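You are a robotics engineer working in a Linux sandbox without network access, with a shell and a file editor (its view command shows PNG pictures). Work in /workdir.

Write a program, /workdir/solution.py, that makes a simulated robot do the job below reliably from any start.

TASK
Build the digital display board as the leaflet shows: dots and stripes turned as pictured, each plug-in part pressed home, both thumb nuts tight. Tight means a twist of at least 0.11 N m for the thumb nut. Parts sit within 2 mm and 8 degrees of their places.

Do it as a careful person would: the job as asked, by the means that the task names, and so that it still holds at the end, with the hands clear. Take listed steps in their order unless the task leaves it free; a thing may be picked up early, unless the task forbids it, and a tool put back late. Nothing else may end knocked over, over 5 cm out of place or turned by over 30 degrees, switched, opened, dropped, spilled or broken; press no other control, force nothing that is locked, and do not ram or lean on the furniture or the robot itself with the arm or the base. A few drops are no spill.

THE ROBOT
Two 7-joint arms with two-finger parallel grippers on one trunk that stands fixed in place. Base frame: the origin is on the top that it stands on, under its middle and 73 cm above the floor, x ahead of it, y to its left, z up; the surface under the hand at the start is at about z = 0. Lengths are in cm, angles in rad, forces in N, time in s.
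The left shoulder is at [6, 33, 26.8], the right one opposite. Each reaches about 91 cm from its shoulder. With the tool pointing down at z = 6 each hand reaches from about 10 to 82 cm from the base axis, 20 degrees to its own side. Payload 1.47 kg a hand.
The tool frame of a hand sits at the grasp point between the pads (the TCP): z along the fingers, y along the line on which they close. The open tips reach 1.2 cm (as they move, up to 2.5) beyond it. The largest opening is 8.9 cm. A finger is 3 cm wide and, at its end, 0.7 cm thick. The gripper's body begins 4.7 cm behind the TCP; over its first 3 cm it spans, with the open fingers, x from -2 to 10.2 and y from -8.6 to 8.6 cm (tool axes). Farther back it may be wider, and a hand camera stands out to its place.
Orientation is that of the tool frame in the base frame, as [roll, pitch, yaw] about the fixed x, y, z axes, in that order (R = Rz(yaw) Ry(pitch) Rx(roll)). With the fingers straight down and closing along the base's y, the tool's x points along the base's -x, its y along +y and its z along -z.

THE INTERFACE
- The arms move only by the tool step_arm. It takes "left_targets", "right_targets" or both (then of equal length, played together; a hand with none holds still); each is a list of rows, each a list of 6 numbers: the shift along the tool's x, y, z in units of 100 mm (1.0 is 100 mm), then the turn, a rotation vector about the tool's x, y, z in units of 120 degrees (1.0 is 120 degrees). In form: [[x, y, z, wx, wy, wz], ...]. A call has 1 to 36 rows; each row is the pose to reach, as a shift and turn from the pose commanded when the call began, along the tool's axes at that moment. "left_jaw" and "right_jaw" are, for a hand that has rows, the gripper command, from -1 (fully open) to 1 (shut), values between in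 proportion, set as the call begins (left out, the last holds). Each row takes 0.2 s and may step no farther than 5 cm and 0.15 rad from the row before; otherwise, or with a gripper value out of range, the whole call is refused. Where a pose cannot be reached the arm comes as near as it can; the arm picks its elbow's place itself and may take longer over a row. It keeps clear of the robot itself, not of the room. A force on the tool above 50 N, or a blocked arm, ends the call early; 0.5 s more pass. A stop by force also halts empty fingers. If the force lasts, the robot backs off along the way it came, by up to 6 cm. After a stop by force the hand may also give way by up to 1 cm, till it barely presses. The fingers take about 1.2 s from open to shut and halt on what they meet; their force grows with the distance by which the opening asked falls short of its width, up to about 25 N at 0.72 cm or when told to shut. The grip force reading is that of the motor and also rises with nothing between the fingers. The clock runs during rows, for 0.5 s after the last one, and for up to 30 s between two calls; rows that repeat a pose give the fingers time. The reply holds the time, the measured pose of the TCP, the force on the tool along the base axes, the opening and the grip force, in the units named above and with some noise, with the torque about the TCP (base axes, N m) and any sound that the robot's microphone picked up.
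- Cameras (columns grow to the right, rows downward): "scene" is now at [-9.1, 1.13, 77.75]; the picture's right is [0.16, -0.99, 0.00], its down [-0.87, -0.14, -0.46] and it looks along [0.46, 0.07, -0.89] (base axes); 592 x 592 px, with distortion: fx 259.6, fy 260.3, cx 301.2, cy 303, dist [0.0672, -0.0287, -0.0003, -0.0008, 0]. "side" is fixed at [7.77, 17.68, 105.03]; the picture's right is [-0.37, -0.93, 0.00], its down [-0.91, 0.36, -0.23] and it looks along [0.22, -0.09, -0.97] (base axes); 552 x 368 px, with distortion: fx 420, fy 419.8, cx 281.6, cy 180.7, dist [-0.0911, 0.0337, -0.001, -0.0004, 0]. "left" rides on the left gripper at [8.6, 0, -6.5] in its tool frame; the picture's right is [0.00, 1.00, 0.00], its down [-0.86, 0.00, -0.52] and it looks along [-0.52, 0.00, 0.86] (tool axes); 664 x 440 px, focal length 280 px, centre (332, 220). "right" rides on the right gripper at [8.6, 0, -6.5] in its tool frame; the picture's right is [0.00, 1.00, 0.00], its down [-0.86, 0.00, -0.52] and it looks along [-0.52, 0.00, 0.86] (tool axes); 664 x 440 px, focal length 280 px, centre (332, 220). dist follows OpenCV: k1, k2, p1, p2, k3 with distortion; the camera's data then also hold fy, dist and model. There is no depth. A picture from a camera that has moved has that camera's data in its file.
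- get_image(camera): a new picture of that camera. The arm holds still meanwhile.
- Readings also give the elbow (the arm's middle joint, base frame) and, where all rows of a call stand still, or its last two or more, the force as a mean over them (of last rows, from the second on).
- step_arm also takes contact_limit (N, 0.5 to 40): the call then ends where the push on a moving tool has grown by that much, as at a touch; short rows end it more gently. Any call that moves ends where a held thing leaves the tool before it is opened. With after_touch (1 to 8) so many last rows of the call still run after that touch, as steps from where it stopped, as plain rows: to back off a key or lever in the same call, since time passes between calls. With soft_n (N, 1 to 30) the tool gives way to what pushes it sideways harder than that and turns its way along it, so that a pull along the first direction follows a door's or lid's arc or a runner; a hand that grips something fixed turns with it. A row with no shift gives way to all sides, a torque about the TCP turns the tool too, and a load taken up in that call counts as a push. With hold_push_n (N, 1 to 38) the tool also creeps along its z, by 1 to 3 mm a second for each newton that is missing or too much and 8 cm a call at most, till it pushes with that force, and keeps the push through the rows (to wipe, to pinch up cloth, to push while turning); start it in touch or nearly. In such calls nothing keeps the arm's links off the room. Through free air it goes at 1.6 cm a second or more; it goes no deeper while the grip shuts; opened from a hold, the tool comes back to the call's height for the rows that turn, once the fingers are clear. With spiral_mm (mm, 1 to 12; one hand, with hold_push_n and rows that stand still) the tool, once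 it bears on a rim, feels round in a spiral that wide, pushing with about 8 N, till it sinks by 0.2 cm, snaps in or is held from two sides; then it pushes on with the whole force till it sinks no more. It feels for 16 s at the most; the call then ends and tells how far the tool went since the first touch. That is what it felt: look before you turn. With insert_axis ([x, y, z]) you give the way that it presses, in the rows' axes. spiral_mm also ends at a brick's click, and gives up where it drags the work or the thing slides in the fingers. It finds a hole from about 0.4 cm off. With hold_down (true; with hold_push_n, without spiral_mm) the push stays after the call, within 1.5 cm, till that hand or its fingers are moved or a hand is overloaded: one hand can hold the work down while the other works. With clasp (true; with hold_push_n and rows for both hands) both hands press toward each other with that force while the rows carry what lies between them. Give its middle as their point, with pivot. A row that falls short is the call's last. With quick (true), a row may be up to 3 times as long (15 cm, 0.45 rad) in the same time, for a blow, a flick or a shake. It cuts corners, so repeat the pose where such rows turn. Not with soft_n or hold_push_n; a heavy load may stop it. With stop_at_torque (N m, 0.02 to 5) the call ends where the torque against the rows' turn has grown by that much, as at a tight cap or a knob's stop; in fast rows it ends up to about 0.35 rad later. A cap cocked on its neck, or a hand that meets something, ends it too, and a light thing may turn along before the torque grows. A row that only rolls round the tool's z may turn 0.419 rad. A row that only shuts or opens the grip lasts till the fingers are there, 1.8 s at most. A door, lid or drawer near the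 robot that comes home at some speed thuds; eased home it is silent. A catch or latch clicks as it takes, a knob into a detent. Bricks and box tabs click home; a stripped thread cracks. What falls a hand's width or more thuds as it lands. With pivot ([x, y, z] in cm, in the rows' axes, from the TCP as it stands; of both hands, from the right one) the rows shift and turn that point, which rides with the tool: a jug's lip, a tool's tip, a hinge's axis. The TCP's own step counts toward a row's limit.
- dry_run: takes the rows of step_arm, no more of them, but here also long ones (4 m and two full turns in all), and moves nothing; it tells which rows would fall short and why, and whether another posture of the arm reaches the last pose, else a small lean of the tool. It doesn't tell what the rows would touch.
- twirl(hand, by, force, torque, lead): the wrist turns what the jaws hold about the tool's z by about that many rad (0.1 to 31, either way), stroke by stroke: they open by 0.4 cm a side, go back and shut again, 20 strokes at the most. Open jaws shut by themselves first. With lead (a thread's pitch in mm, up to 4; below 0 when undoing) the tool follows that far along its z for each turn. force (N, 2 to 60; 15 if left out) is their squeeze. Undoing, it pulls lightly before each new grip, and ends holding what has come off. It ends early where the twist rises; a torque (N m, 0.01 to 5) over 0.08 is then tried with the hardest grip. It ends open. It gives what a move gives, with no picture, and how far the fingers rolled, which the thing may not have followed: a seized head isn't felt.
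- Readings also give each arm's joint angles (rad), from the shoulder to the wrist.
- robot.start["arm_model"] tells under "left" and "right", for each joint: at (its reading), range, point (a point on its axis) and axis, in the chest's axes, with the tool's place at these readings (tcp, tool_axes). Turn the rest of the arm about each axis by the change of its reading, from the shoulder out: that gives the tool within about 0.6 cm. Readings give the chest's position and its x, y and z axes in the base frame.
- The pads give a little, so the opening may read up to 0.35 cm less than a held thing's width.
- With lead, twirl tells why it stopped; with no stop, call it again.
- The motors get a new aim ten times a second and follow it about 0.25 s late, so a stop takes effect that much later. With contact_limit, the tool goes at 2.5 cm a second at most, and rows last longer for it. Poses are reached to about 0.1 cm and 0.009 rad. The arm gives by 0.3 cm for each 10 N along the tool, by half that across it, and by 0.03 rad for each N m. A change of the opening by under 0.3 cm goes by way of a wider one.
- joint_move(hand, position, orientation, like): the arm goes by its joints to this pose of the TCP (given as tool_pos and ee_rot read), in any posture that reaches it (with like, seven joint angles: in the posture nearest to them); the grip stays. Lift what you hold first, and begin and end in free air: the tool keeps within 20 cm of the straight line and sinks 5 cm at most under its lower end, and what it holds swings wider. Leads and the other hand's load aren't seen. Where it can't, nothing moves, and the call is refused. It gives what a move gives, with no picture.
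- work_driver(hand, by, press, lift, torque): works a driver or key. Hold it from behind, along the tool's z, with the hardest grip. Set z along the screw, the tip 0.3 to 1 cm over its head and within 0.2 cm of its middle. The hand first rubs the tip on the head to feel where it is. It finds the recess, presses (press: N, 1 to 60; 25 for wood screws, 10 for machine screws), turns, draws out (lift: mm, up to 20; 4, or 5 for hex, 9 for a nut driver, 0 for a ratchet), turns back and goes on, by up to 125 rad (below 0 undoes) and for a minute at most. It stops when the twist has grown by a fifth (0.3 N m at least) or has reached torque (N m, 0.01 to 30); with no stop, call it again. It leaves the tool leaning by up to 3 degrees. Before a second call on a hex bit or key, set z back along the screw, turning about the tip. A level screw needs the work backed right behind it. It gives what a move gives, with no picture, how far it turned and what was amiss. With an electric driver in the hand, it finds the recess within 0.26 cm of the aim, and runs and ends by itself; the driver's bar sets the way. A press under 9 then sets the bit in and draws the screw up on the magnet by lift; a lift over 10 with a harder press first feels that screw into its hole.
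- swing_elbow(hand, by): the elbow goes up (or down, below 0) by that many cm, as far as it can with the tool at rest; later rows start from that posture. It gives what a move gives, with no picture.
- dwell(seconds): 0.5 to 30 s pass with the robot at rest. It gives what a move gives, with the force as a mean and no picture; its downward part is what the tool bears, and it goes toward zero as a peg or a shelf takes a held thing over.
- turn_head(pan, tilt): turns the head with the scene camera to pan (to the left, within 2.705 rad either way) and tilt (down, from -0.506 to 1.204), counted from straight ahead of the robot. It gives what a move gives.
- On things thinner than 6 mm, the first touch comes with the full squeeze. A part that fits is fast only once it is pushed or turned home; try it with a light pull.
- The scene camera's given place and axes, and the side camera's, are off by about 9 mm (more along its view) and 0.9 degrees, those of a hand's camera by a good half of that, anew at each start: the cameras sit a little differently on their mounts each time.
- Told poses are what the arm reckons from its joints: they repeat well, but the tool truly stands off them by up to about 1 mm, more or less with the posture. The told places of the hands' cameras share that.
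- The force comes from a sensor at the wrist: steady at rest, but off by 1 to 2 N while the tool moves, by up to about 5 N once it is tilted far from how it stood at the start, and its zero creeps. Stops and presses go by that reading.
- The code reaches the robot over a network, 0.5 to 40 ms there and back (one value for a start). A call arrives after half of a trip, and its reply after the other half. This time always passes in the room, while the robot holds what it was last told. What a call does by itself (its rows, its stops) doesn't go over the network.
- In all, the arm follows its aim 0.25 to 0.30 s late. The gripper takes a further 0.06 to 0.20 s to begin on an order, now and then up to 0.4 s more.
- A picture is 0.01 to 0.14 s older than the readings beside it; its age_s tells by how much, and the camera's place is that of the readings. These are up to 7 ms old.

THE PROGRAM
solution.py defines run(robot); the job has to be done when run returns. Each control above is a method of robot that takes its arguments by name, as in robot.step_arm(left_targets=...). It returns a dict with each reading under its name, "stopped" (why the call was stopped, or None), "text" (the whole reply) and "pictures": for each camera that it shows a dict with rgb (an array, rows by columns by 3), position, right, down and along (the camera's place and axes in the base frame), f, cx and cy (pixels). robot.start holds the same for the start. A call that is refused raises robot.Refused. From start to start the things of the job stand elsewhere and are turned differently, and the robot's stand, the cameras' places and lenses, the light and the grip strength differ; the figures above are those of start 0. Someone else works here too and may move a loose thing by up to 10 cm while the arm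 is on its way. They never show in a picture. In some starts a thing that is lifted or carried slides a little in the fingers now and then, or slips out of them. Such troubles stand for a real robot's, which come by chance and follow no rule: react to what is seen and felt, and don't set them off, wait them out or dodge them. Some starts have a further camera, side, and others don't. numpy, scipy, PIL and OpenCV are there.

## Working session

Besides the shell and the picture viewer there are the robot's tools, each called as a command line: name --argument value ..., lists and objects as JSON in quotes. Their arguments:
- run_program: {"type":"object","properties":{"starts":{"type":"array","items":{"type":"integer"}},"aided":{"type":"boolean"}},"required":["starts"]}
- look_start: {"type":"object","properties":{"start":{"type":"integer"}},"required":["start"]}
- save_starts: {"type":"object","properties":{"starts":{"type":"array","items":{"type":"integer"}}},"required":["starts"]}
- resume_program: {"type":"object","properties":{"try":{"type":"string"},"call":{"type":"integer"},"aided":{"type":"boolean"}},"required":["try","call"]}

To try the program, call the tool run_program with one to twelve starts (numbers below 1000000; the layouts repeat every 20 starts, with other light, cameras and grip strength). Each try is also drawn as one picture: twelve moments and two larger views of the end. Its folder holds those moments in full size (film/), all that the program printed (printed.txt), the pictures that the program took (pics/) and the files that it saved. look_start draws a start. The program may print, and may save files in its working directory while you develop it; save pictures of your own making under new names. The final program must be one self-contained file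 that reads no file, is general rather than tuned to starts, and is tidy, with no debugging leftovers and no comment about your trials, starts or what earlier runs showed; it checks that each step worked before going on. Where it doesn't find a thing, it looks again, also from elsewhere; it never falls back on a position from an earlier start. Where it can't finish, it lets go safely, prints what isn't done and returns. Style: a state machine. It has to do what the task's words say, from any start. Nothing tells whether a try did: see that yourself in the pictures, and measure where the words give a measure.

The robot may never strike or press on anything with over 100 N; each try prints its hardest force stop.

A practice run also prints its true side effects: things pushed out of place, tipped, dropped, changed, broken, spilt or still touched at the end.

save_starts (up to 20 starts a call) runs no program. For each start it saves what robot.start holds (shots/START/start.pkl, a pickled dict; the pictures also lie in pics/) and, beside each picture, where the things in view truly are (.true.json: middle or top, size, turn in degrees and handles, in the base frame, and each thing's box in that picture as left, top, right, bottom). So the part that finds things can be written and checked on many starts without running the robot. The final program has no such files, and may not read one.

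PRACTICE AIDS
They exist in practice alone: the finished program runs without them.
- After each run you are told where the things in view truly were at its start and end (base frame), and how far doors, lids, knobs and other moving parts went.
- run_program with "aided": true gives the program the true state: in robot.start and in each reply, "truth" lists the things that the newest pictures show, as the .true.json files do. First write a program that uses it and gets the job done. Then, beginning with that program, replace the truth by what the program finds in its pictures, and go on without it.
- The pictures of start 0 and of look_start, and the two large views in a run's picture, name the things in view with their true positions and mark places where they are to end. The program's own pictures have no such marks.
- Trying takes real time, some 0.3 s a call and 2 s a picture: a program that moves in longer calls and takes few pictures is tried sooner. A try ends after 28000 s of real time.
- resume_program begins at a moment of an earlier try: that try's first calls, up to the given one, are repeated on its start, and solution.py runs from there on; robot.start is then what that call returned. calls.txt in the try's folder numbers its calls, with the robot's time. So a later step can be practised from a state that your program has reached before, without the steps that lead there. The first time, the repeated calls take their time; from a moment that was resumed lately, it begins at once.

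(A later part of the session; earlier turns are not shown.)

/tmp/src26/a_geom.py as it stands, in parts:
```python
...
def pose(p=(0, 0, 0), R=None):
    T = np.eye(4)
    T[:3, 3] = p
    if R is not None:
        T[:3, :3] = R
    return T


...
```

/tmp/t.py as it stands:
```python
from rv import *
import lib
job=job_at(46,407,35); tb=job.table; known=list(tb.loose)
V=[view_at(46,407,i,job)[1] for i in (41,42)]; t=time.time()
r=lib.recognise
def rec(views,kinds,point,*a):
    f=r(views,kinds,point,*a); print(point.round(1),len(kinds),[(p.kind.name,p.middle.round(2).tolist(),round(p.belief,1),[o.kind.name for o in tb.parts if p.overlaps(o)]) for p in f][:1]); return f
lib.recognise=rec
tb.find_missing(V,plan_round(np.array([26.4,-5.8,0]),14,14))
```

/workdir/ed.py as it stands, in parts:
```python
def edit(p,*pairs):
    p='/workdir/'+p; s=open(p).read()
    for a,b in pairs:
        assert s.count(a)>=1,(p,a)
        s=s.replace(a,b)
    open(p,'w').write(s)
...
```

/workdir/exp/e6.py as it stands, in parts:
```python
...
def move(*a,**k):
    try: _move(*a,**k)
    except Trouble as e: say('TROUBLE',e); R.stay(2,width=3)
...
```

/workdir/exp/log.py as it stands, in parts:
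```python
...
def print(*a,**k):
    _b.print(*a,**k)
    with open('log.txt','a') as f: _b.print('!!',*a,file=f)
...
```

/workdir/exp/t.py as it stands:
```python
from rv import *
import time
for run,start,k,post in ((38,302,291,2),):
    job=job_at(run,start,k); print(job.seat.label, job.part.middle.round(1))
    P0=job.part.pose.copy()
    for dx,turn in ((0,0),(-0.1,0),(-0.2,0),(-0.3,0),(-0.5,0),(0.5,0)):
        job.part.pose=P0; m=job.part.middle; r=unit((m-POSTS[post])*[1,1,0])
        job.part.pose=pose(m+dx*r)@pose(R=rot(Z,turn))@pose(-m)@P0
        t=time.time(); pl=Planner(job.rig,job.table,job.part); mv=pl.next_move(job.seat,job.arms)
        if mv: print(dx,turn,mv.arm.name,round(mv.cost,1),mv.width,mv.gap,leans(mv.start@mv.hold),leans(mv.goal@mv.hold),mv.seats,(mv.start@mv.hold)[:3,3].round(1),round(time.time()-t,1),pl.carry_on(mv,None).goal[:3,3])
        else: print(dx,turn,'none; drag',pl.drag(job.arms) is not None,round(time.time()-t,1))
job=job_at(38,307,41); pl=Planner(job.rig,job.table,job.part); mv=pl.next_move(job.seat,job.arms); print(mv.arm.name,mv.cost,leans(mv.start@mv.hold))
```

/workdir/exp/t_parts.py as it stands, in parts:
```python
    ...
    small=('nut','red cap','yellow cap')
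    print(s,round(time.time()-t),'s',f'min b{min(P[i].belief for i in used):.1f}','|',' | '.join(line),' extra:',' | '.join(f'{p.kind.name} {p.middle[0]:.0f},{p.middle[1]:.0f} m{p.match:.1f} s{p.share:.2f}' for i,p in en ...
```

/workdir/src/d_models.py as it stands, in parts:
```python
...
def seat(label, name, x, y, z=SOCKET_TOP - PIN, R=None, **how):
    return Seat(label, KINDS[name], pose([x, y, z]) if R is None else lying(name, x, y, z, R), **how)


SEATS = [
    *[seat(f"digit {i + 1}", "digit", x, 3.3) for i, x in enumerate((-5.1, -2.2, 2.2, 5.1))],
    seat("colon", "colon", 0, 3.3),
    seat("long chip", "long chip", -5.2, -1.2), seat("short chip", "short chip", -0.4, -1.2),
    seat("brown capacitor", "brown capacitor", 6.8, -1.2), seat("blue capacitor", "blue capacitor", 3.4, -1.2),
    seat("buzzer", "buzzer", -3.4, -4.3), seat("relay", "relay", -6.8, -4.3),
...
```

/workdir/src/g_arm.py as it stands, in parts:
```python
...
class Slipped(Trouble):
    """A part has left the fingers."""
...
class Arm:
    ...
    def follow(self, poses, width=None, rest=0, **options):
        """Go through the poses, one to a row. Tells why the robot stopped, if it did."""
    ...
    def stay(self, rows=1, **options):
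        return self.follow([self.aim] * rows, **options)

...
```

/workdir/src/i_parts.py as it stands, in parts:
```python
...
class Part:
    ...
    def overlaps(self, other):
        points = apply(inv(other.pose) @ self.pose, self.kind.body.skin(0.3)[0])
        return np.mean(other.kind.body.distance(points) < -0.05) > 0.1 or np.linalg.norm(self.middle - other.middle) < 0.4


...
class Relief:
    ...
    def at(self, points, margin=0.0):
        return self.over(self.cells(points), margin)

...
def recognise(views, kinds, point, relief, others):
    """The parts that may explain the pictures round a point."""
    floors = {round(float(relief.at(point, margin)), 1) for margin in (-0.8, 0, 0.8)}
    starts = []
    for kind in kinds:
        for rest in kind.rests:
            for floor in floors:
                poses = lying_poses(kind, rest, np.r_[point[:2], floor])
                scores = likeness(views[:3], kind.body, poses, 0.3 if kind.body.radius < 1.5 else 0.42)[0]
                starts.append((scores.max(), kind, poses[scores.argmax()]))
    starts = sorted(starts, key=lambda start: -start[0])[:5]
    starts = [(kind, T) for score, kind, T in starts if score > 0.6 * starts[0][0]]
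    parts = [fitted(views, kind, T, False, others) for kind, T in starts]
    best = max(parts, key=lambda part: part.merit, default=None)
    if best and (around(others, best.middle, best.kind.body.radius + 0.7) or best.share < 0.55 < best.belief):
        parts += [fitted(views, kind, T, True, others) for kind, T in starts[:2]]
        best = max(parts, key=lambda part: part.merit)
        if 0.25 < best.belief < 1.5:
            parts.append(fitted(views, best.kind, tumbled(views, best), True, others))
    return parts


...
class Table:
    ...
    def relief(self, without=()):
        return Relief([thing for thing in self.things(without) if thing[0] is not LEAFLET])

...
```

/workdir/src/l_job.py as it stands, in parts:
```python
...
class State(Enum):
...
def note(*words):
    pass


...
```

```bash
cd /workdir && cat > /tmp/e.py <<'E'
from ed import *
edit('src/i_parts.py',
('{round(float(relief.at(point, margin)), 1) for','{float(relief.at(point, margin)) for'),
('< -0.05) > 0.1','< -0.08) > 0.1'))
E
./py /tmp/e.py; ./py /tmp/t.py | cut -c1-150 | tail -3; cat > exp/drops.py <<'E'
_Job=Job
class Job(_Job):
    drop=False; tried=None; rng=None
    def on_lift(s):
        s.rng=s.rng or np.random.default_rng(int(1e4*abs(s.rig.robot.start['pictures']['left']['rgb'].mean()))+SEED)
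        if s.move.seats and s.tried is not s.seat:
            s.tried=s.seat; s.want=s.rng.random()<(0.6 if s.seat.kind.name=='pane' else CHANCE)
        return super().on_lift()
    def on_seat(s):
        s.drop=s.want; s.want=False
        try: return super().on_seat()
        finally: s.drop=False
    def on_finish(s):
        if s.seat and s.seat in SEATS and s.seat not in s.table.seated and not (s.rig.busy and s.rig.busy.held):
            print('GAVE UP',s.seat.label); SEATS.remove(s.seat); s.hints=[]; return State.CHOOSE
        return super().on_finish()
SEED,CHANCE=1,0.3
_go0=Arm._go
def _go(a,poses,**o):
    J=a.rig.robot.job
    if a.held and J.drop and len(poses)>2 and 'contact_limit' not in o:
        J.drop=False; n=max(1,int(J.rng.uniform(0.45,1)*len(poses))); held=a.held
        if n>1: a.follow(poses[:n-1])
        a.held=None; a.follow(poses[n-1:n+1],width=a.opening+1.2,rest=2); a.stay(2,width=0); a.held=held
        note('DROP at',a.pose[:3,3].round(1)); raise Slipped(a)
    return _go0(a,poses,**o)
Arm._go=_go
E
./mk.sh exp/drops.py; sed -i "s/f'min b{min(P\[i\].belief for i in used):.1f}'/f'min b{min(P[i].belief for i in used):.1f} s{min(P[i].share for i in used):.2f}'/" exp/t_parts.py; ./py exp/t_parts.py 15 17 4 | cut -c1-200
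```

```text
[23.6 -8.   2.2] 12 [('fuse', [23.97, -8.23, 3.85], np.float64(0.3), [])]
[23.6 -2.   2.2] 12 [('fuse', [24.47, -1.64, 3.85], np.float64(0.0), [])]
[26.2 -6.   4.2] 1 [('nut', [26.36, -5.77, 3.91], np.float64(1.6), [])]
15 17 s min b1.2 s0.48 |   extra:  [2, 1, 1]
17 27 s min b0.9 s0.56 |   extra:  [2, 1, 1]
4 14 s min b2.2 s0.59 |   extra:  [2, 1, 1]
```

run_program --starts '[500,503,505,506,507,509,512,513,514,515,517,518]' --aided true

```text
start 500: the program ran to its end; ended at 2980 s after 1595 calls; force stops 0; side effects: none; picture: runs/047_start500/film.png
truly, at the start (base frame, cm): coin cell middle [29.8, -28.6, 2.0], turned -90.0 degrees; white spacer middle [18.3, 11.7, 0.9], turned -7.0 degrees; red window pane middle [38.8, -23.2, 2.1], turned -90.0 degrees; digit module middle [40.1, 38.7, 0.7], turned 132.0 degrees; digit module middle [30.6, 32.3, 1.8], turned 131.0 degrees; digit module middle [31.3, 44.1, 0.7], turned 129.0 degrees; digit module middle [22.3, 16.5, 0.7], turned 103.0 degrees; colon module middle [46.2, 40.4, 0.7], turned 153.0 degrees; long chip middle [19.3, 21.4, 0.5], turned -153.0 degrees; short chip middle [44.6, 12.5, 0.5], turned 86.0 degrees; blue capacitor middle [25.1, 36.6, 0.7], turned -178.0 degrees; brown capacitor middle [23.9, 9.3, 0.5], turned 118.0 degrees; orange relay middle [31.7, 37.8, 1.0], turned 57.0 degrees; buzzer module middle [45.2, 5.3, 0.8], turned -37.0 degrees; white fuse middle [29.7, -23.7, 2.0], turned -90.0 degrees; red button cap middle [45.7, -14.6, 0.5], turned 132.0 degrees
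truly, at the end (base frame, cm): coin cell middle [28.7, -1.2, 2.6], turned -90.0 degrees; white spacer middle [36.4, -5.7, 2.4], turned -172.0 degrees; white spacer middle [36.3, 10.1, 2.4], turned 8.0 degrees; red window pane middle [34.2, -3.7, 2.9], turned -92.0 degrees; digit module middle [36.3, 4.4, 2.4], turned -90.0 degrees; digit module middle [36.3, -2.9, 2.4], turned -90.0 degrees; digit module middle [36.3, 7.3, 2.4], turned -90.0 degrees; digit module middle [36.3, 0.0, 2.4], turned -90.0 degrees; colon module middle [36.3, 2.2, 2.4], turned -90.0 degrees; long chip middle [31.8, 7.4, 2.1], turned -90.0 degrees; short chip middle [31.8, 2.6, 2.1], turned -90.0 degrees; blue capacitor middle [31.8, -1.2, 3.0], turned -88.0 degrees; brown capacitor middle [34.1, 2.3, 2.1], turned 1.0 degrees; orange relay middle [28.7, 9.0, 2.7], turned 90.0 degrees; buzzer module middle [28.7, 5.6, 2.4], turned -90.0 degrees; white fuse middle [28.7, 2.1, 2.4], turned 90.0 degrees
t slipped out of the fingers
brown capacitor: there is no way to take hold of the part
brown capacitor: there is no way to take hold of the part
brown capacitor: there is no way to take hold of the part
brown capacitor: there is no way to take hold of the part
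brown capacitor: there is no way to take hold of the part
brown capacitor: there is no way to take hold of the part
brown capacitor: there is no way to take hold of the part
brown capacitor: there is no way to take hold of the part
brown capacitor: there is no way to take hold of the part
brown capacitor: there is no way to take hold of the part
brown capacitor: there is no way to take hold of the part
brown capacitor: there is no way to take hold of the part
brown capacitor: there is no way to take hold of the part
brown capacitor: there is no way to take hold of the part
GAVE UP brown capacitor
buzzer: the pins point the wrong way for this grip
buzzer: the part slipped out of the fingers
buzzer: no buzzer is in sight
yellow cap: the part slipped out of the fingers
right spacer: the part slipped out of the fingers
pane: the part slipped out of the fingers
pane: there is no way to take hold of the part
pane: there is no way to take hold of the part
pane: there is no way to take hold of the part
pane: there is no way to take hold of the part
pane: there is no way to take hold of the part
pane: there is no way to take hold of the part
pane: there is no way to take hold of the part
pane: there is no way to take hold of the part
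pane: there is no way to take hold of the part
pane: there is no way to take hold of the part
pane: there is no way to take hold of the part
pane: there is no way to take hold of the part
GAVE UP pane
right nut: the part slipped out of the fingers
right nut: the nut does not show on its stud
right nut: the nut does not show on its stud
right nut: the nut does not show on its stud
right nut: the nut does not show on its stud
right nut: the nut does not show on its stud
right nut: the nut does not show on its stud
right nut: the nut does not show on its stud
right nut: the nut does not show on its stud
right nut: the nut does not show on its stud
right nut: the nut does not show on its stud
right nut: the nut does not show on its stud
right nut: the nut does not show on its stud
right nut: the nut does not show on its stud
right nut: the nut does not show on its stud
right nut: the nut does not show on its stud
GAVE UP right nut
The board is built.
t 2979.7 pics 347 cpu 356 MB 407

start 503: the program ran to its end; ended at 2159 s after 1031 calls; force stops 0; side effects: none; picture: runs/047_start503/film.png
truly, at the start (base frame, cm): coin cell middle [19.5, -40.9, 2.0], turned -93.0 degrees; white spacer middle [41.9, -26.2, 0.9], turned 58.0 degrees; white spacer middle [40.0, -31.4, 0.9], turned -131.0 degrees; red window pane middle [28.8, -36.0, 2.1], turned -93.0 degrees; digit module middle [28.1, 21.8, 1.8], turned -40.0 degrees; digit module middle [43.0, -0.4, 0.7], turned -9.0 degrees; digit module middle [21.4, 4.2, 0.7], turned 91.0 degrees; digit module middle [22.2, -4.5, 0.7], turned -155.0 degrees; colon module middle [43.3, 6.1, 0.7], turned -29.0 degrees; long chip middle [36.5, 36.1, 0.5], turned 41.0 degrees; short chip middle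 [13.2, 16.9, 0.5], turned -46.0 degrees; blue capacitor middle [24.1, 11.1, 0.6], turned 75.0 degrees; brown capacitor middle [42.9, 12.3, 0.5], turned 97.0 degrees; orange relay middle [22.9, 26.4, 1.0], turned 29.0 degrees; buzzer module middle [46.2, -18.1, 0.8], turned 142.0 degrees; white fuse middle [19.7, -36.0, 2.0], turned -93.0 degrees
truly, at the end (base frame, cm): coin cell middle [28.7, -11.3, 2.6], turned 90.0 degrees; white spacer middle [36.3, 0.2, 2.4], turned 96.0 degrees; white spacer middle [36.3, -15.6, 2.4], turned -165.0 degrees; red window pane middle [36.3, -7.8, 3.4], turned -90.0 degrees; digit module middle [36.3, -12.9, 2.4], turned -90.0 degrees; digit module middle [36.3, -5.6, 2.4], turned -90.0 degrees; digit module middle [36.3, -10.0, 2.4], turned -90.0 degrees; digit module middle [36.3, -2.7, 2.4], turned -90.0 degrees; colon module middle [36.3, -7.8, 2.4], turned -90.0 degrees; long chip middle [31.8, -2.6, 2.2], turned -90.0 degrees; short chip middle [31.8, -7.3, 2.2], turned -90.0 degrees; blue capacitor middle [31.8, -11.2, 3.0], turned -91.0 degrees; brown capacitor middle [31.8, -14.6, 2.7], turned -90.0 degrees; orange relay middle [28.7, -1.0, 2.7], turned -90.0 degrees; buzzer module middle [28.7, -4.3, 2.4], turned -90.0 degrees; white fuse middle [28.7, -7.8, 2.4], turned 90.0 degrees
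blue capacitor: the part slipped out of the fingers
relay: the part slipped out of the fingers
yellow cap: the part slipped out of the fingers
right spacer: the part slipped out of the fingers
The board is built.
t 2158.7 pics 213 cpu 171 MB 399

start 505: the program ran to its end; ended at 2561 s after 1170 calls; force stops 0; side effects: none; picture: runs/047_start505/film.png
truly, at the start (base frame, cm): coin cell middle [22.6, -29.4, 2.0], turned -69.0 degrees; white spacer middle [18.1, -36.8, 0.9], turned -73.0 degrees; white spacer middle [48.0, 3.1, 0.9], turned 129.0 degrees; red window pane middle [29.2, -21.2, 2.1], turned -69.0 degrees; digit module middle [43.6, 20.0, 0.7], turned 5.0 degrees; digit module middle [29.1, 43.2, 0.7], turned 87.0 degrees; digit module middle [43.3, 33.8, 0.7], turned -101.0 degrees; digit module middle [31.4, 16.5, 0.7], turned -107.0 degrees; colon module middle [21.5, 27.5, 0.7], turned -127.0 degrees; long chip middle [23.0, 6.4, 0.5], turned -21.0 degrees; short chip middle [44.1, 29.0, 0.5], turned 158.0 degrees; blue capacitor middle [27.1, 25.8, 1.4], turned -101.0 degrees; brown capacitor middle [44.8, 43.0, 0.5], turned -25.0 degrees; orange relay middle [41.3, 15.4, 1.0], turned -16.0 degrees; buzzer module middle [42.6, -2.5, 0.8], turned -96.0 degrees; white fuse middle [20.8, -24.8, 2.0], turned -69.0 degrees
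truly, at the end (base frame, cm): coin cell middle [28.7, -1.3, 2.5], turned -90.0 degrees; white spacer middle [36.3, -5.7, 2.4], turned -14.0 degrees; red window pane middle [36.3, 2.2, 3.4], turned -90.0 degrees; digit module middle [36.3, -2.8, 2.4], turned -90.0 degrees; digit module middle [36.3, 7.3, 2.4], turned -90.0 degrees; digit module middle [36.3, 0.0, 2.4], turned -90.0 degrees; digit module middle [36.3, 4.4, 2.4], turned -90.0 degrees; colon module middle [36.3, 2.2, 2.4], turned 90.0 degrees; long chip middle [31.8, 7.4, 2.2], turned -90.0 degrees; short chip middle [31.8, 2.6, 2.1], turned -90.0 degrees; blue capacitor middle [31.8, -1.2, 3.0], turned -90.0 degrees; brown capacitor middle [31.8, -4.6, 2.7], turned -90.0 degrees; orange relay middle [28.7, 9.0, 2.7], turned 90.0 degrees; buzzer module middle [28.7, 5.6, 2.4], turned 90.0 degrees; white fuse middle [26.0, -7.6, 0.3], turned -86.0 degrees; red button cap middle [30.7, -3.2, 2.1], turned 136.0 degrees
digit 2: the part slipped out of the fingers
long chip: the part slipped out of the fingers
buzzer: the pins point the wrong way for this grip
buzzer: the pins point the wrong way for this grip
fuse: the part slipped out of the fingers
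fuse: there is no way to take hold of the part
fuse: there is no way to take hold of the part
fuse: there is no way to take hold of the part
fuse: there is no way to take hold of the part
fuse: there is no way to take hold of the part
fuse: there is no way to take hold of the part
fuse: there is no way to take hold of the part
fuse: there is no way to take hold of the part
fuse: there is no way to take hold of the part
fuse: there is no way to take hold of the part
fuse: there is no way to take hold of the part
fuse: there is no way to take hold of the part
fuse: there is no way to take hold of the part
GAVE UP fuse
red cap: the part slipped out of the fingers
red cap: there is no way to take hold of the part
red cap: there is no way to take hold of the part
red cap: there is no way to take hold of the part
red cap: there is no way to take hold of the part
red cap: there is no way to take hold of the part
red cap: there is no way to take hold of the part
red cap: there is no way to take hold of the part
red cap: there is no way to take hold of the part
red cap: there is no way to take hold of the part
red cap: there is no way to take hold of the part
red cap: there is no way to take hold of the part
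red cap: there is no way to take hold of the part
red cap: there is no way to take hold of the part
red cap: there is no way to take hold of the part
red cap: there is no way to take hold of the part
GAVE UP red cap
pane: the part slipped out of the fingers
The board is built.
t 2560.8 pics 265 cpu 410 MB 399

start 506: the program ran to its end; ended at 3443 s after 1567 calls; force stops 0; side effects: none; picture: runs/047_start506/film.png
truly, at the start (base frame, cm): coin cell middle [29.8, -33.6, 2.0], turned -90.0 degrees; white spacer middle [43.3, 9.0, 0.9], turned 133.0 degrees; white spacer middle [13.9, -10.0, 0.9], turned 32.0 degrees; red window pane middle [38.8, -28.3, 2.1], turned -90.0 degrees; digit module middle [22.2, 12.5, 0.7], turned -121.0 degrees; digit module middle [23.6, 21.4, 0.7], turned 125.0 degrees; digit module middle [38.5, 35.2, 0.7], turned -8.0 degrees; digit module middle [28.0, -15.5, 0.7], turned 74.0 degrees; colon module middle [43.6, 24.8, 0.7], turned -50.0 degrees; long chip middle [46.9, -0.4, 0.5], turned -134.0 degrees; short chip middle [21.4, 0.3, 0.5], turned -93.0 degrees; blue capacitor middle [45.3, 30.4, 0.6], turned 48.0 degrees; brown capacitor middle [25.9, 26.9, 0.5], turned 158.0 degrees; orange relay middle [34.4, 33.7, 1.0], turned -178.0 degrees; buzzer module middle [45.4, 4.8, 0.8], turned -146.0 degrees; white fuse middle [29.7, -28.7, 2.0], turned -90.0 degrees
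truly, at the end (base frame, cm): coin cell middle [28.7, -6.3, 2.6], turned -90.0 degrees; white spacer middle [36.3, -10.7, 2.4], turned -157.0 degrees; white spacer middle [36.2, 5.1, 2.4], turned -130.0 degrees; red window pane middle [18.5, -3.4, 0.4], turned 32.0 degrees; digit module middle [36.3, -0.6, 2.4], turned -90.0 degrees; digit module middle [36.3, -7.9, 2.4], turned -90.0 degrees; digit module middle [36.3, -5.0, 2.4], turned -90.0 degrees; digit module middle [36.3, 2.3, 2.4], turned -90.0 degrees; colon module middle [36.3, -2.8, 2.4], turned -90.0 degrees; long chip middle [31.8, 2.4, 2.2], turned -90.0 degrees; short chip middle [31.8, -2.4, 2.1], turned -90.0 degrees; blue capacitor middle [31.8, -6.2, 3.0], turned -89.0 degrees; brown capacitor middle [31.8, -9.6, 2.7], turned -89.0 degrees; orange relay middle [28.7, 4.0, 2.7], turned 90.0 degrees; buzzer module middle [28.7, 0.6, 2.4], turned -90.0 degrees; white fuse middle [28.7, -2.9, 2.4], turned 90.0 degrees
digit 4: the part slipped out of the fingers
buzzer: the pins point the wrong way for this grip
buzzer: the part slipped out of the fingers
buzzer: the pins don't show where they should be
relay: the part slipped out of the fingers
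left spacer: the part slipped out of the fingers
pane: the part slipped out of the fingers
pane: there is no way to take hold of the part
pane: there is no way to take hold of the part
pane: there is no way to take hold of the part
pane: there is no way to take hold of the part
pane: there is no way to take hold of the part
pane: there is no way to take hold of the part
pane: there is no way to take hold of the part
pane: there is no way to take hold of the part
GAVE UP pane
left nut: the part slipped out of the fingers
right nut: the part slipped out of the fingers
The board is built.
t 3442.6 pics 314 cpu 431 MB 401

start 507: the program ran to its end; ended at 5642 s after 2571 calls; force stops 0; side effects: none; picture: runs/047_start507/film.png
truly, at the start (base frame, cm): coin cell middle [23.7, -41.9, 2.0], turned -89.0 degrees; white spacer middle [35.2, -13.9, 0.9], turned 10.0 degrees; white spacer middle [6.9, -8.7, 0.9], turned -138.0 degrees; red window pane middle [32.6, -36.4, 2.1], turned -89.0 degrees; digit module middle [33.8, 13.5, 0.7], turned 98.0 degrees; digit module middle [17.0, 5.5, 0.7], turned -70.0 degrees; digit module middle [34.4, 21.5, 0.7], turned -37.0 degrees; digit module middle [16.0, 11.2, 0.7], turned -173.0 degrees; colon module middle [28.9, 7.1, 0.7], turned 94.0 degrees; long chip middle [7.5, 15.1, 0.5], turned 107.0 degrees; short chip middle [13.6, 26.1, 0.5], turned -12.0 degrees; blue capacitor middle [32.9, 6.7, 0.7], turned -76.0 degrees; brown capacitor middle [34.9, -20.4, 0.5], turned 106.0 degrees; orange relay middle [19.6, 25.4, 2.0], turned -158.0 degrees; buzzer module middle [21.3, -19.7, 0.8], turned 22.0 degrees; white fuse middle [23.6, -37.0, 2.0], turned -89.0 degrees
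truly, at the end (base frame, cm): coin cell middle [18.7, -11.3, 2.6], turned 90.0 degrees; white spacer middle [26.4, 0.1, 2.4], turned 83.0 degrees; white spacer middle [26.3, -15.7, 2.4], turned -5.0 degrees; red window pane middle [32.5, -10.4, 2.1], turned -178.0 degrees; digit module middle [26.3, -10.0, 2.4], turned -90.0 degrees; digit module middle [26.3, -5.5, 2.4], turned -90.0 degrees; digit module middle [26.3, -12.9, 2.4], turned -90.0 degrees; digit module middle [26.3, -2.6, 2.4], turned -90.0 degrees; colon module middle [26.3, -7.8, 2.4], turned 90.0 degrees; long chip middle [21.8, -2.6, 2.2], turned -90.0 degrees; short chip middle [21.8, -7.4, 2.2], turned -90.0 degrees; blue capacitor middle [21.8, -11.2, 3.0], turned -90.0 degrees; brown capacitor middle [21.8, -14.6, 2.7], turned -88.0 degrees; orange relay middle [18.7, -0.9, 2.7], turned 90.0 degrees; buzzer module middle [18.7, -4.4, 2.4], turned -90.0 degrees; white fuse middle [18.7, -7.8, 2.4], turned 90.0 degrees
to the torque asked for)
right nut: the nut is not tight yet (the twist at the wrist rose to the torque asked for)
right nut: the nut is not tight yet (the twist at the wrist rose to the torque asked for)
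right nut: the nut is not tight yet (the twist at the wrist rose to the torque asked for)
right nut: the nut is not tight yet (the twist at the wrist rose to the torque asked for)
right nut: the nut is not tight yet (the twist at the wrist rose to the torque asked for)
right nut: the nut is not tight yet (the twist at the wrist rose to the torque asked for)
right nut: the nut is not tight yet (the twist at the wrist rose to the torque asked for)
short chip: there is no room to press the part
short chip: no short chip is in sight
short chip: no short chip is in sight
short chip: no short chip is in sight
short chip: the left arm did not get through: stopped in row 10 (left hand): the force on the tool changed by as much as was asked; the commanded pose now lies on the row's line, as far along as the tool got
short chip: the left arm did not get through: stopped in row 5 (left hand): the force on the tool changed by as much as was asked; the commanded pose now lies on the row's line, as far along as the tool got
short chip: the left arm did not get through: stopped in row 5 (left hand): the force on the tool changed by as much as was asked; the commanded pose now lies on the row's line, as far along as the tool got
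short chip: the left arm did not get through: stopped in row 6 (left hand): the force on the tool changed by as much as was asked; the commanded pose now lies on the row's line, as far along as the tool got
short chip: the left arm did not get through: stopped in row 9 (left hand): the force on the tool changed by as much as was asked; the commanded pose now lies on the row's line, as far along as the tool got
short chip: the left arm did not get through: stopped in row 5 (left hand): the force on the tool changed by as much as was asked; the commanded pose now lies on the row's line, as far along as the tool got
GAVE UP short chip
brown capacitor: the part lies beside its seat
brown capacitor: the part is stuck fast
brown capacitor: the part had to be pried loose, and needs a new grip
brown capacitor: the left arm did not get through: stopped in row 6 (left hand): the force on the tool changed by as much as was asked; the commanded pose now lies on the row's line, as far along as the tool got
The board is built.
t 5642.3 pics 457 cpu 496 MB 416

start 509: the program ran to its end; ended at 1884 s after 930 calls; force stops 0; side effects: none; picture: runs/047_start509/film.png
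truly, at the start (base frame, cm): coin cell middle [20.9, -34.0, 2.0], turned -93.0 degrees; white spacer middle [37.4, 10.8, 0.9], turned -37.0 degrees; white spacer middle [16.4, -5.4, 0.9], turned 61.0 degrees; red window pane middle [30.2, -29.1, 2.1], turned -93.0 degrees; digit module middle [17.8, 22.2, 0.7], turned 6.0 degrees; digit module middle [20.1, 28.0, 0.7], turned -102.0 degrees; digit module middle [40.8, 24.1, 0.7], turned 13.0 degrees; digit module middle [27.4, 29.4, 1.8], turned -24.0 degrees; colon module middle [39.2, 17.6, 0.7], turned -52.0 degrees; long chip middle [17.1, 8.9, 0.5], turned 5.0 degrees; short chip middle [19.1, -1.8, 0.5], turned -22.0 degrees; blue capacitor middle [34.6, 39.7, 0.7], turned -151.0 degrees; brown capacitor middle [38.4, -2.8, 0.5], turned -90.0 degrees; orange relay middle [24.6, 36.5, 1.0], turned -69.0 degrees; buzzer module middle [28.3, 13.5, 1.8], turned -70.0 degrees; white fuse middle [21.1, -29.1, 2.0], turned -93.0 degrees
truly, at the end (base frame, cm): coin cell middle [23.7, -6.2, 2.6], turned 90.0 degrees; white spacer middle [31.3, -10.6, 2.4], turned -42.0 degrees; white spacer middle [31.3, 5.2, 2.4], turned -6.0 degrees; red window pane middle [31.2, -2.7, 3.4], turned -90.0 degrees; digit module middle [31.3, -4.9, 2.4], turned -90.0 degrees; digit module middle [31.3, -7.9, 2.4], turned -90.0 degrees; digit module middle [31.3, 2.3, 2.4], turned -90.0 degrees; digit module middle [31.3, -0.6, 2.4], turned -90.0 degrees; colon module middle [31.3, -2.8, 2.4], turned -90.0 degrees; long chip middle [26.8, 2.4, 2.2], turned -90.0 degrees; short chip middle [26.8, -2.4, 2.1], turned -90.0 degrees; blue capacitor middle [26.8, -6.2, 3.0], turned -91.0 degrees; brown capacitor middle [26.8,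 -9.6, 2.7], turned -90.0 degrees; orange relay middle [23.7, 4.0, 2.7], turned 91.0 degrees; buzzer module middle [23.7, 0.6, 2.4], turned 91.0 degrees; white fuse middle [23.7, -2.9, 2.4], turned 90.0 degrees
brown capacitor: the right arm finds no free way to [14.5 15.2  7.4]
brown capacitor: the left arm finds no free way to [13.  14.2  7.3]
solution.py:1284: UserWarning: Gimbal lock detected. Setting third angle to zero since it is not possible to uniquely determine all angles.
  return any(map(self._swing, [*postures, *[path[-1] for path in paths[good] if self._safe(path)]]))
left nut: the part slipped out of the fingers
right nut: there is no way to take hold of the part
right nut: there is no way to take hold of the part
right nut: there is no way to take hold of the part
right nut: there is no way to take hold of the part
right nut: there is no way to take hold of the part
right nut: there is no way to take hold of the part
right nut: there is no way to take hold of the part
right nut: there is no way to take hold of the part
right nut: there is no way to take hold of the part
right nut: there is no way to take hold of the part
right nut: there is no way to take hold of the part
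right nut: there is no way to take hold of the part
right nut: there is no way to take hold of the part
right nut: there is no way to take hold of the part
right nut: there is no way to take hold of the part
right nut: there is no way to take hold of the part
GAVE UP right nut
The board is built.
t 1884.0 pics 204 cpu 278 MB 399

start 512: the program ran to its end; ended at 3590 s after 1516 calls; force stops 0; side effects: none; picture: runs/047_start512/film.png
truly, at the start (base frame, cm): coin cell middle [17.8, -36.1, 2.0], turned -94.0 degrees; white spacer middle [32.5, -41.9, 0.9], turned 9.0 degrees; white spacer middle [14.4, -16.2, 0.9], turned -32.0 degrees; red window pane middle [27.1, -31.3, 2.1], turned -94.0 degrees; digit module middle [15.1, 13.5, 0.7], turned 79.0 degrees; digit module middle [34.2, 13.3, 0.7], turned -18.0 degrees; digit module middle [22.0, 26.2, 1.8], turned -148.0 degrees; digit module middle [17.6, 32.0, 1.2], turned -118.0 degrees; colon module middle [22.4, 14.0, 1.5], turned -178.0 degrees; long chip middle [22.4, 41.4, 0.5], turned 177.0 degrees; short chip middle [32.8, 5.3, 0.5], turned 67.0 degrees; blue capacitor middle [26.8, 28.9, 1.6], turned -26.0 degrees; orange relay middle [11.3, 20.8, 1.0], turned 69.0 degrees; buzzer module middle [13.2, -10.6, 0.8], turned -51.0 degrees; white fuse middle [18.0, -31.2, 2.0], turned -94.0 degrees; red button cap middle [36.6, 2.6, 0.5], turned 6.0 degrees
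truly, at the end (base frame, cm): coin cell middle [18.6, -6.3, 2.5], turned 90.0 degrees; white spacer middle [26.2, 5.1, 2.4], turned -178.0 degrees; white spacer middle [26.3, -10.7, 2.4], turned 109.0 degrees; red window pane middle [27.3, -31.3, 2.1], turned -93.0 degrees; digit module middle [26.3, 2.4, 2.4], turned -90.0 degrees; digit module middle [26.3, -0.6, 2.4], turned -90.0 degrees; digit module middle [26.3, -5.0, 2.4], turned -90.0 degrees; digit module middle [26.3, -7.9, 2.4], turned -90.0 degrees; colon module middle [26.3, -2.8, 2.4], turned -90.0 degrees; long chip middle [21.8, 2.4, 2.2], turned -90.0 degrees; short chip middle [22.9, -2.2, 2.6], turned 0.0 degrees; blue capacitor middle [21.8, -6.2, 3.0], turned -89.0 degrees; brown capacitor middle [21.8, -9.6, 2.7], turned -90.0 degrees; orange relay middle [18.7, 4.0, 2.7], turned 90.0 degrees; buzzer module middle [18.7, 0.6, 2.4], turned 89.0 degrees; white fuse middle [18.7, -2.8, 2.4], turned 90.0 degrees
short chip: the part slipped out of the fingers
GAVE UP short chip
blue capacitor: the left arm finds no free way to [12.2 15.   7.5]
blue capacitor: the left arm finds no free way to [12.2 13.9  8.1]
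buzzer: the pins point the wrong way for this grip
buzzer: the fingers shut to 1.8 cm instead of 1.6
buzzer: the part slipped out of the fingers
buzzer: the right arm finds no free way to [18.8  0.9  8.3]
buzzer: the pins point the wrong way for this grip
fuse: the part slipped out of the fingers
yellow cap: the part slipped out of the fingers
pane: there is no way to take hold of the part
pane: there is no way to take hold of the part
pane: there is no way to take hold of the part
pane: there is no way to take hold of the part
pane: there is no way to take hold of the part
pane: there is no way to take hold of the part
pane: there is no way to take hold of the part
pane: there is no way to take hold of the part
pane: there is no way to take hold of the part
pane: there is no way to take hold of the part
pane: there is no way to take hold of the part
pane: there is no way to take hold of the part
pane: there is no way to take hold of the part
GAVE UP pane
left nut: the nut is not tight yet (the twist at the wrist rose to the torque asked for)
right nut: the part slipped out of the fingers
right nut: the nut spins without taking the thread, so it is to be turned over
right nut: the nut is not tight yet (the twist at the wrist rose to the torque asked for)
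The board is built.
t 3590.2 pics 323 cpu 400 MB 397

start 513: the program ran to its end; ended at 2239 s after 1109 calls; force stops 0; side effects: none; picture: runs/047_start513/film.png
truly, at the start (base frame, cm): coin cell middle [29.7, -42.3, 2.0], turned -96.0 degrees; white spacer middle [25.0, -43.5, 0.9], turned 173.0 degrees; white spacer middle [24.0, -37.0, 0.9], turned 86.0 degrees; red window pane middle [39.2, -38.0, 2.1], turned -96.0 degrees; digit module middle [43.2, -0.1, 0.7], turned 116.0 degrees; digit module middle [22.0, -11.0, 0.7], turned 119.0 degrees; digit module middle [23.5, 22.7, 0.7], turned 108.0 degrees; digit module middle [25.4, 11.4, 0.7], turned 12.0 degrees; colon module middle [43.0, 9.6, 0.7], turned -8.0 degrees; long chip middle [40.6, 24.5, 0.5], turned -175.0 degrees; short chip middle [29.0, 20.7, 1.5], turned 159.0 degrees; blue capacitor middle [45.1, 21.0, 0.7], turned -162.0 degrees; brown capacitor middle [22.4, 4.4, 0.5], turned -87.0 degrees; orange relay middle [36.9, 0.1, 1.0], turned 79.0 degrees; buzzer module middle [46.3, -5.1, 0.8], turned -11.0 degrees; white fuse middle [30.2, -37.5, 2.0], turned -96.0 degrees
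truly, at the end (base frame, cm): coin cell middle [28.7, -16.3, 2.6], turned 89.0 degrees; white spacer middle [36.3, -20.7, 2.4], turned 119.0 degrees; red window pane middle [36.3, -12.7, 3.4], turned -90.0 degrees; digit module middle [36.3, -17.9, 2.4], turned -90.0 degrees; digit module middle [36.3, -7.7, 2.4], turned -90.0 degrees; digit module middle [36.3, -15.0, 2.4], turned -90.0 degrees; digit module middle [36.3, -10.6, 2.4], turned -90.0 degrees; colon module middle [36.3, -12.8, 2.4], turned 90.0 degrees; long chip middle [31.8, -7.6, 2.2], turned -90.0 degrees; short chip middle [31.8, -12.4, 2.1], turned -90.0 degrees; blue capacitor middle [31.8, -16.2, 3.0], turned -91.0 degrees; brown capacitor middle [31.8, -19.6, 2.7], turned -90.0 degrees; orange relay middle [30.3, 0.4, 0.8], turned -9.0 degrees; buzzer module middle [28.7, -9.4, 2.4], turned -90.0 degrees; white fuse middle [28.7, -12.8, 2.4], turned 90.0 degrees; red button cap middle [28.7, -18.9, 2.5], turned -156.0 degrees
digit 1: the part slipped out of the fingers
digit 2: the part slipped out of the fingers
digit 2: the fingers met something on their way down
digit 2: the fingers met something on their way down
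buzzer: the pins point the wrong way for this grip
relay: the part slipped out of the fingers
GAVE UP relay
pane: the part slipped out of the fingers
left nut: the part slipped out of the fingers
The board is built.
t 2239.3 pics 241 cpu 212 MB 400

start 514: the program ran to its end; ended at 2684 s after 1239 calls; force stops 0; side effects: none; picture: runs/047_start514/film.png
truly, at the start (base frame, cm): white spacer middle [31.5, -24.8, 1.9], turned 108.0 degrees; red window pane middle [37.5, -25.2, 2.1], turned -86.0 degrees; digit module middle [28.2, 42.6, 0.7], turned 103.0 degrees; digit module middle [46.4, 38.4, 0.7], turned 42.0 degrees; digit module middle [42.8, 0.8, 0.7], turned 174.0 degrees; digit module middle [21.8, 35.1, 0.7], turned -31.0 degrees; colon module middle [28.8, 37.7, 0.9], turned 16.0 degrees; long chip middle [25.4, 22.8, 0.5], turned 59.0 degrees; short chip middle [20.3, 10.7, 0.5], turned 148.0 degrees; blue capacitor middle [44.0, 34.8, 0.7], turned -59.0 degrees; brown capacitor middle [22.3, 8.1, 0.5], turned -73.0 degrees; orange relay middle [31.8, 15.6, 0.8], turned 46.0 degrees; buzzer module middle [44.9, 28.1, 0.8], turned 167.0 degrees; white fuse middle [28.5, -26.4, 2.0], turned -86.0 degrees; red button cap middle [31.4, -13.2, 0.5], turned -3.0 degrees; yellow button cap middle [13.8, -20.9, 0.5], turned -37.0 degrees
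truly, at the end (base frame, cm): coin cell middle [28.7, -1.2, 2.6], turned -90.0 degrees; white spacer middle [36.3, 10.1, 2.4], turned -67.0 degrees; red window pane middle [36.2, 2.2, 3.4], turned 90.0 degrees; digit module middle [36.3, 4.4, 2.4], turned -90.0 degrees; digit module middle [36.3, -2.9, 2.4], turned -90.0 degrees; digit module middle [36.3, 7.3, 2.4], turned -90.0 degrees; digit module middle [36.3, 0.0, 2.4], turned -90.0 degrees; colon module middle [36.3, 2.2, 2.4], turned -90.0 degrees; long chip middle [31.8, 7.4, 2.2], turned -90.0 degrees; short chip middle [31.8, 2.6, 2.1], turned -90.0 degrees; blue capacitor middle [31.8, -1.2, 3.0], turned -87.0 degrees; brown capacitor middle [31.8, -4.7, 2.7], turned -90.0 degrees; orange relay middle [20.5, -17.2, 0.8], turned 0.0 degrees; buzzer module middle [31.5, -2.8, 2.4], turned 36.0 degrees; white fuse middle [28.7, 2.2, 2.4], turned -90.0 degrees; red button cap middle [28.7, -3.9, 2.5], turned -7.0 degrees
digit 1: the part slipped out of the fingers
long chip: the part slipped out of the fingers
short chip: the part slipped out of the fingers
brown capacitor: the left arm finds no free way to [ 20.4 -15.2   7.3]
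buzzer: the pins point the wrong way for this grip
buzzer: the part slipped out of the fingers
buzzer: there is no way to take hold of the part
buzzer: there is no way to take hold of the part
buzzer: there is no way to take hold of the part
buzzer: there is no way to take hold of the part
buzzer: there is no way to take hold of the part
buzzer: there is no way to take hold of the part
buzzer: there is no way to take hold of the part
buzzer: there is no way to take hold of the part
buzzer: there is no way to take hold of the part
buzzer: there is no way to take hold of the part
buzzer: there is no way to take hold of the part
buzzer: there is no way to take hold of the part
buzzer: there is no way to take hold of the part
buzzer: there is no way to take hold of the part
GAVE UP buzzer
GAVE UP relay
red cap: the part slipped out of the fingers
The board is built.
t 2683.8 pics 277 cpu 506 MB 400

start 515: the program ran to its end; ended at 1945 s after 902 calls; force stops 0; side effects: none; picture: runs/047_start515/film.png
truly, at the start (base frame, cm): white spacer middle [11.3, -9.9, 0.9], turned -176.0 degrees; white spacer middle [13.0, -24.6, 0.9], turned -138.0 degrees; red window pane middle [34.8, -35.0, 2.1], turned -89.0 degrees; digit module middle [34.0, 5.9, 1.2], turned -141.0 degrees; digit module middle [15.6, 8.1, 0.7], turned 35.0 degrees; digit module middle [37.4, 30.1, 0.7], turned -47.0 degrees; digit module middle [19.3, 14.4, 0.7], turned -23.0 degrees; colon module middle [43.3, 20.1, 0.7], turned 163.0 degrees; long chip middle [44.9, 26.7, 0.5], turned 6.0 degrees; short chip middle [43.6, -5.5, 0.5], turned -55.0 degrees; blue capacitor middle [37.2, -9.4, 0.7], turned 115.0 degrees; brown capacitor middle [32.4, 33.3, 0.5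], turned -59.0 degrees; orange relay middle [37.1, -16.3, 1.0], turned -63.0 degrees; buzzer module middle [17.6, -18.2, 0.8], turned 158.0 degrees; white fuse middle [25.8, -35.6, 2.0], turned -89.0 degrees; red button cap middle [11.3, -15.7, 0.5], turned 73.0 degrees
truly, at the end (base frame, cm): coin cell middle [23.6, -11.2, 2.5], turned 90.0 degrees; white spacer middle [31.3, -15.7, 2.4], turned -91.0 degrees; red window pane middle [31.2, -7.8, 3.4], turned -90.0 degrees; digit module middle [31.3, -12.9, 2.4], turned -90.0 degrees; digit module middle [31.3, -2.6, 2.4], turned -90.0 degrees; digit module middle [31.3, -5.6, 2.4], turned -90.0 degrees; digit module middle [31.3, -9.9, 2.4], turned -90.0 degrees; colon module middle [31.3, -7.8, 2.4], turned -90.0 degrees; long chip middle [26.8, -2.6, 2.2], turned -90.0 degrees; short chip middle [26.8, -7.4, 2.1], turned -90.0 degrees; blue capacitor middle [26.8, -11.2, 3.0], turned -89.0 degrees; brown capacitor middle [26.8, -14.6, 2.7], turned -90.0 degrees; orange relay middle [23.7, -1.0, 2.7], turned 90.0 degrees; buzzer module middle [23.7, -4.4, 2.4], turned -90.0 degrees; white fuse middle [23.7, -7.9, 2.4], turned 90.0 degrees; red button cap middle [23.7, -13.9, 2.5], turned 40.0 degrees
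digit 3: the part slipped out of the fingers
pane: the part slipped out of the fingers
The board is built.
t 1945.5 pics 198 cpu 228 MB 399

start 517: the program ran to its end; ended at 2741 s after 1156 calls; force stops 0; side effects: none; picture: runs/047_start517/film.png
truly, at the start (base frame, cm): coin cell middle [21.3, -30.8, 2.0], turned -106.0 degrees; white spacer middle [47.2, -2.9, 0.9], turned -91.0 degrees; white spacer middle [23.9, -17.3, 1.9], turned 96.0 degrees; red window pane middle [31.4, -28.2, 2.1], turned -106.0 degrees; digit module middle [43.6, 39.9, 0.7], turned -13.0 degrees; digit module middle [30.5, 38.9, 0.7], turned 23.0 degrees; digit module middle [32.4, 14.8, 0.9], turned -174.0 degrees; digit module middle [43.5, 25.0, 0.7], turned -91.0 degrees; colon module middle [20.4, 9.4, 0.7], turned 97.0 degrees; long chip middle [42.5, 32.1, 1.1], turned 32.0 degrees; short chip middle [45.8, 6.4, 0.5], turned 27.0 degrees; blue capacitor middle [35.3, 38.6, 0.7], turned -9.0 degrees; brown capacitor middle [34.7, 27.5, 2.2], turned -177.0 degrees; orange relay middle [23.3, 24.7, 1.0], turned -55.0 degrees; buzzer module middle [22.1, 33.3, 0.8], turned 58.0 degrees; white fuse middle [22.6, -26.1, 2.0], turned -106.0 degrees
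truly, at the end (base frame, cm): coin cell middle [28.7, -1.3, 2.6], turned -90.0 degrees; white spacer middle [36.4, -5.6, 2.4], turned 43.0 degrees; red window pane middle [36.3, 2.3, 3.4], turned -90.0 degrees; digit module middle [36.3, 7.3, 2.4], turned -90.0 degrees; digit module middle [36.3, 0.0, 2.4], turned -91.0 degrees; digit module middle [36.3, 4.4, 2.4], turned -89.0 degrees; digit module middle [36.3, -2.8, 2.4], turned -90.0 degrees; colon module middle [36.3, 2.2, 2.4], turned 91.0 degrees; long chip middle [31.8, 7.4, 2.2], turned -90.0 degrees; short chip middle [31.8, 2.6, 2.1], turned -90.0 degrees; blue capacitor middle [31.8, -1.2, 3.0], turned -90.0 degrees; brown capacitor middle [31.8, -4.6, 2.7], turned -91.0 degrees; orange relay middle [28.7, 9.1, 2.7], turned 90.0 degrees; buzzer module middle [28.7, 5.6, 2.4], turned 90.0 degrees; white fuse middle [28.7, 2.2, 2.4], turned -90.0 degrees; red button cap middle [28.7, -3.9, 2.5], turned -165.0 degrees
digit 4: the part slipped out of the fingers
colon: the part slipped out of the fingers
brown capacitor: the part had to be pried loose, and needs a new grip
buzzer: the pins point the wrong way for this grip
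buzzer: the pins point the wrong way for this grip
left spacer: the part slipped out of the fingers
left nut: the part slipped out of the fingers
right nut: the nut spins without taking the thread, so it is to be turned over
right nut: the left arm finds no free way to [19.8 17.4  7.3]
The board is built.
t 2740.6 pics 225 cpu 229 MB 409

start 518: the program ran to its end; ended at 2852 s after 1266 calls; force stops 0; side effects: none; picture: runs/047_start518/film.png
truly, at the start (base frame, cm): coin cell middle [29.8, -38.6, 2.0], turned -90.0 degrees; white spacer middle [30.2, -42.2, 1.9], turned -138.0 degrees; white spacer middle [48.0, -10.7, 0.9], turned -59.0 degrees; red window pane middle [38.8, -33.3, 2.1], turned -90.0 degrees; digit module middle [31.0, 31.6, 0.7], turned 124.0 degrees; digit module middle [21.3, 6.2, 0.7], turned -114.0 degrees; digit module middle [41.9, 3.0, 0.7], turned -12.0 degrees; digit module middle [25.5, 24.0, 0.7], turned 81.0 degrees; colon module middle [24.0, 19.4, 0.7], turned -27.0 degrees; long chip middle [34.3, 12.7, 1.5], turned 24.0 degrees; short chip middle [10.2, -0.9, 0.5], turned -177.0 degrees; blue capacitor middle [24.6, -6.1, 0.6], turned 44.0 degrees; brown capacitor middle [34.8, -22.3, 0.5], turned 179.0 degrees; orange relay middle [45.8, 16.9, 1.0], turned 114.0 degrees; buzzer module middle [47.5, 22.0, 0.8], turned -162.0 degrees; white fuse middle [29.7, -33.7, 2.0], turned -90.0 degrees
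truly, at the end (base frame, cm): coin cell middle [28.7, -11.3, 2.6], turned -90.0 degrees; white spacer middle [36.3, 0.1, 2.4], turned 35.0 degrees; white spacer middle [36.3, -15.7, 2.4], turned -135.0 degrees; red window pane middle [36.3, -7.8, 3.4], turned -90.0 degrees; digit module middle [36.3, -5.6, 2.4], turned -90.0 degrees; digit module middle [36.3, -2.7, 2.4], turned -90.0 degrees; digit module middle [36.3, -10.0, 2.4], turned -90.0 degrees; digit module middle [36.3, -12.9, 2.4], turned -90.0 degrees; colon module middle [36.3, -7.8, 2.4], turned 90.0 degrees; long chip middle [31.8, -2.6, 2.2], turned -90.0 degrees; short chip middle [31.8, -7.4, 2.2], turned -90.0 degrees; blue capacitor middle [31.8, -11.2, 3.0], turned -91.0 degrees; brown capacitor middle [31.8, -14.6, 2.7], turned -91.0 degrees; orange relay middle [28.7, -1.0, 2.7], turned -90.0 degrees; buzzer module middle [28.7, -4.4, 2.4], turned -90.0 degrees; white fuse middle [28.7, -7.8, 2.4], turned -90.0 degrees
digit 2: the part slipped out of the fingers
digit 4: the part slipped out of the fingers
buzzer: the pins point the wrong way for this grip
fuse: the part does not go home
fuse: the part is stuck fast
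fuse: the part does not go home
fuse: the part is stuck fast
fuse: the part is stuck fast
fuse: the part is stuck fast
fuse: the part is stuck fast
fuse: the part is stuck fast
fuse: the part is stuck fast
fuse: the part is stuck fast
fuse: the part is stuck fast
fuse: the part is stuck fast
fuse: the part does not go home
fuse: the part is stuck fast
right nut: the part slipped out of the fingers
right nut: the nut spins without taking the thread, so it is to be turned over
right nut: the part is stuck fast
The board is built.
t 2851.7 pics 258 cpu 268 MB 399
```

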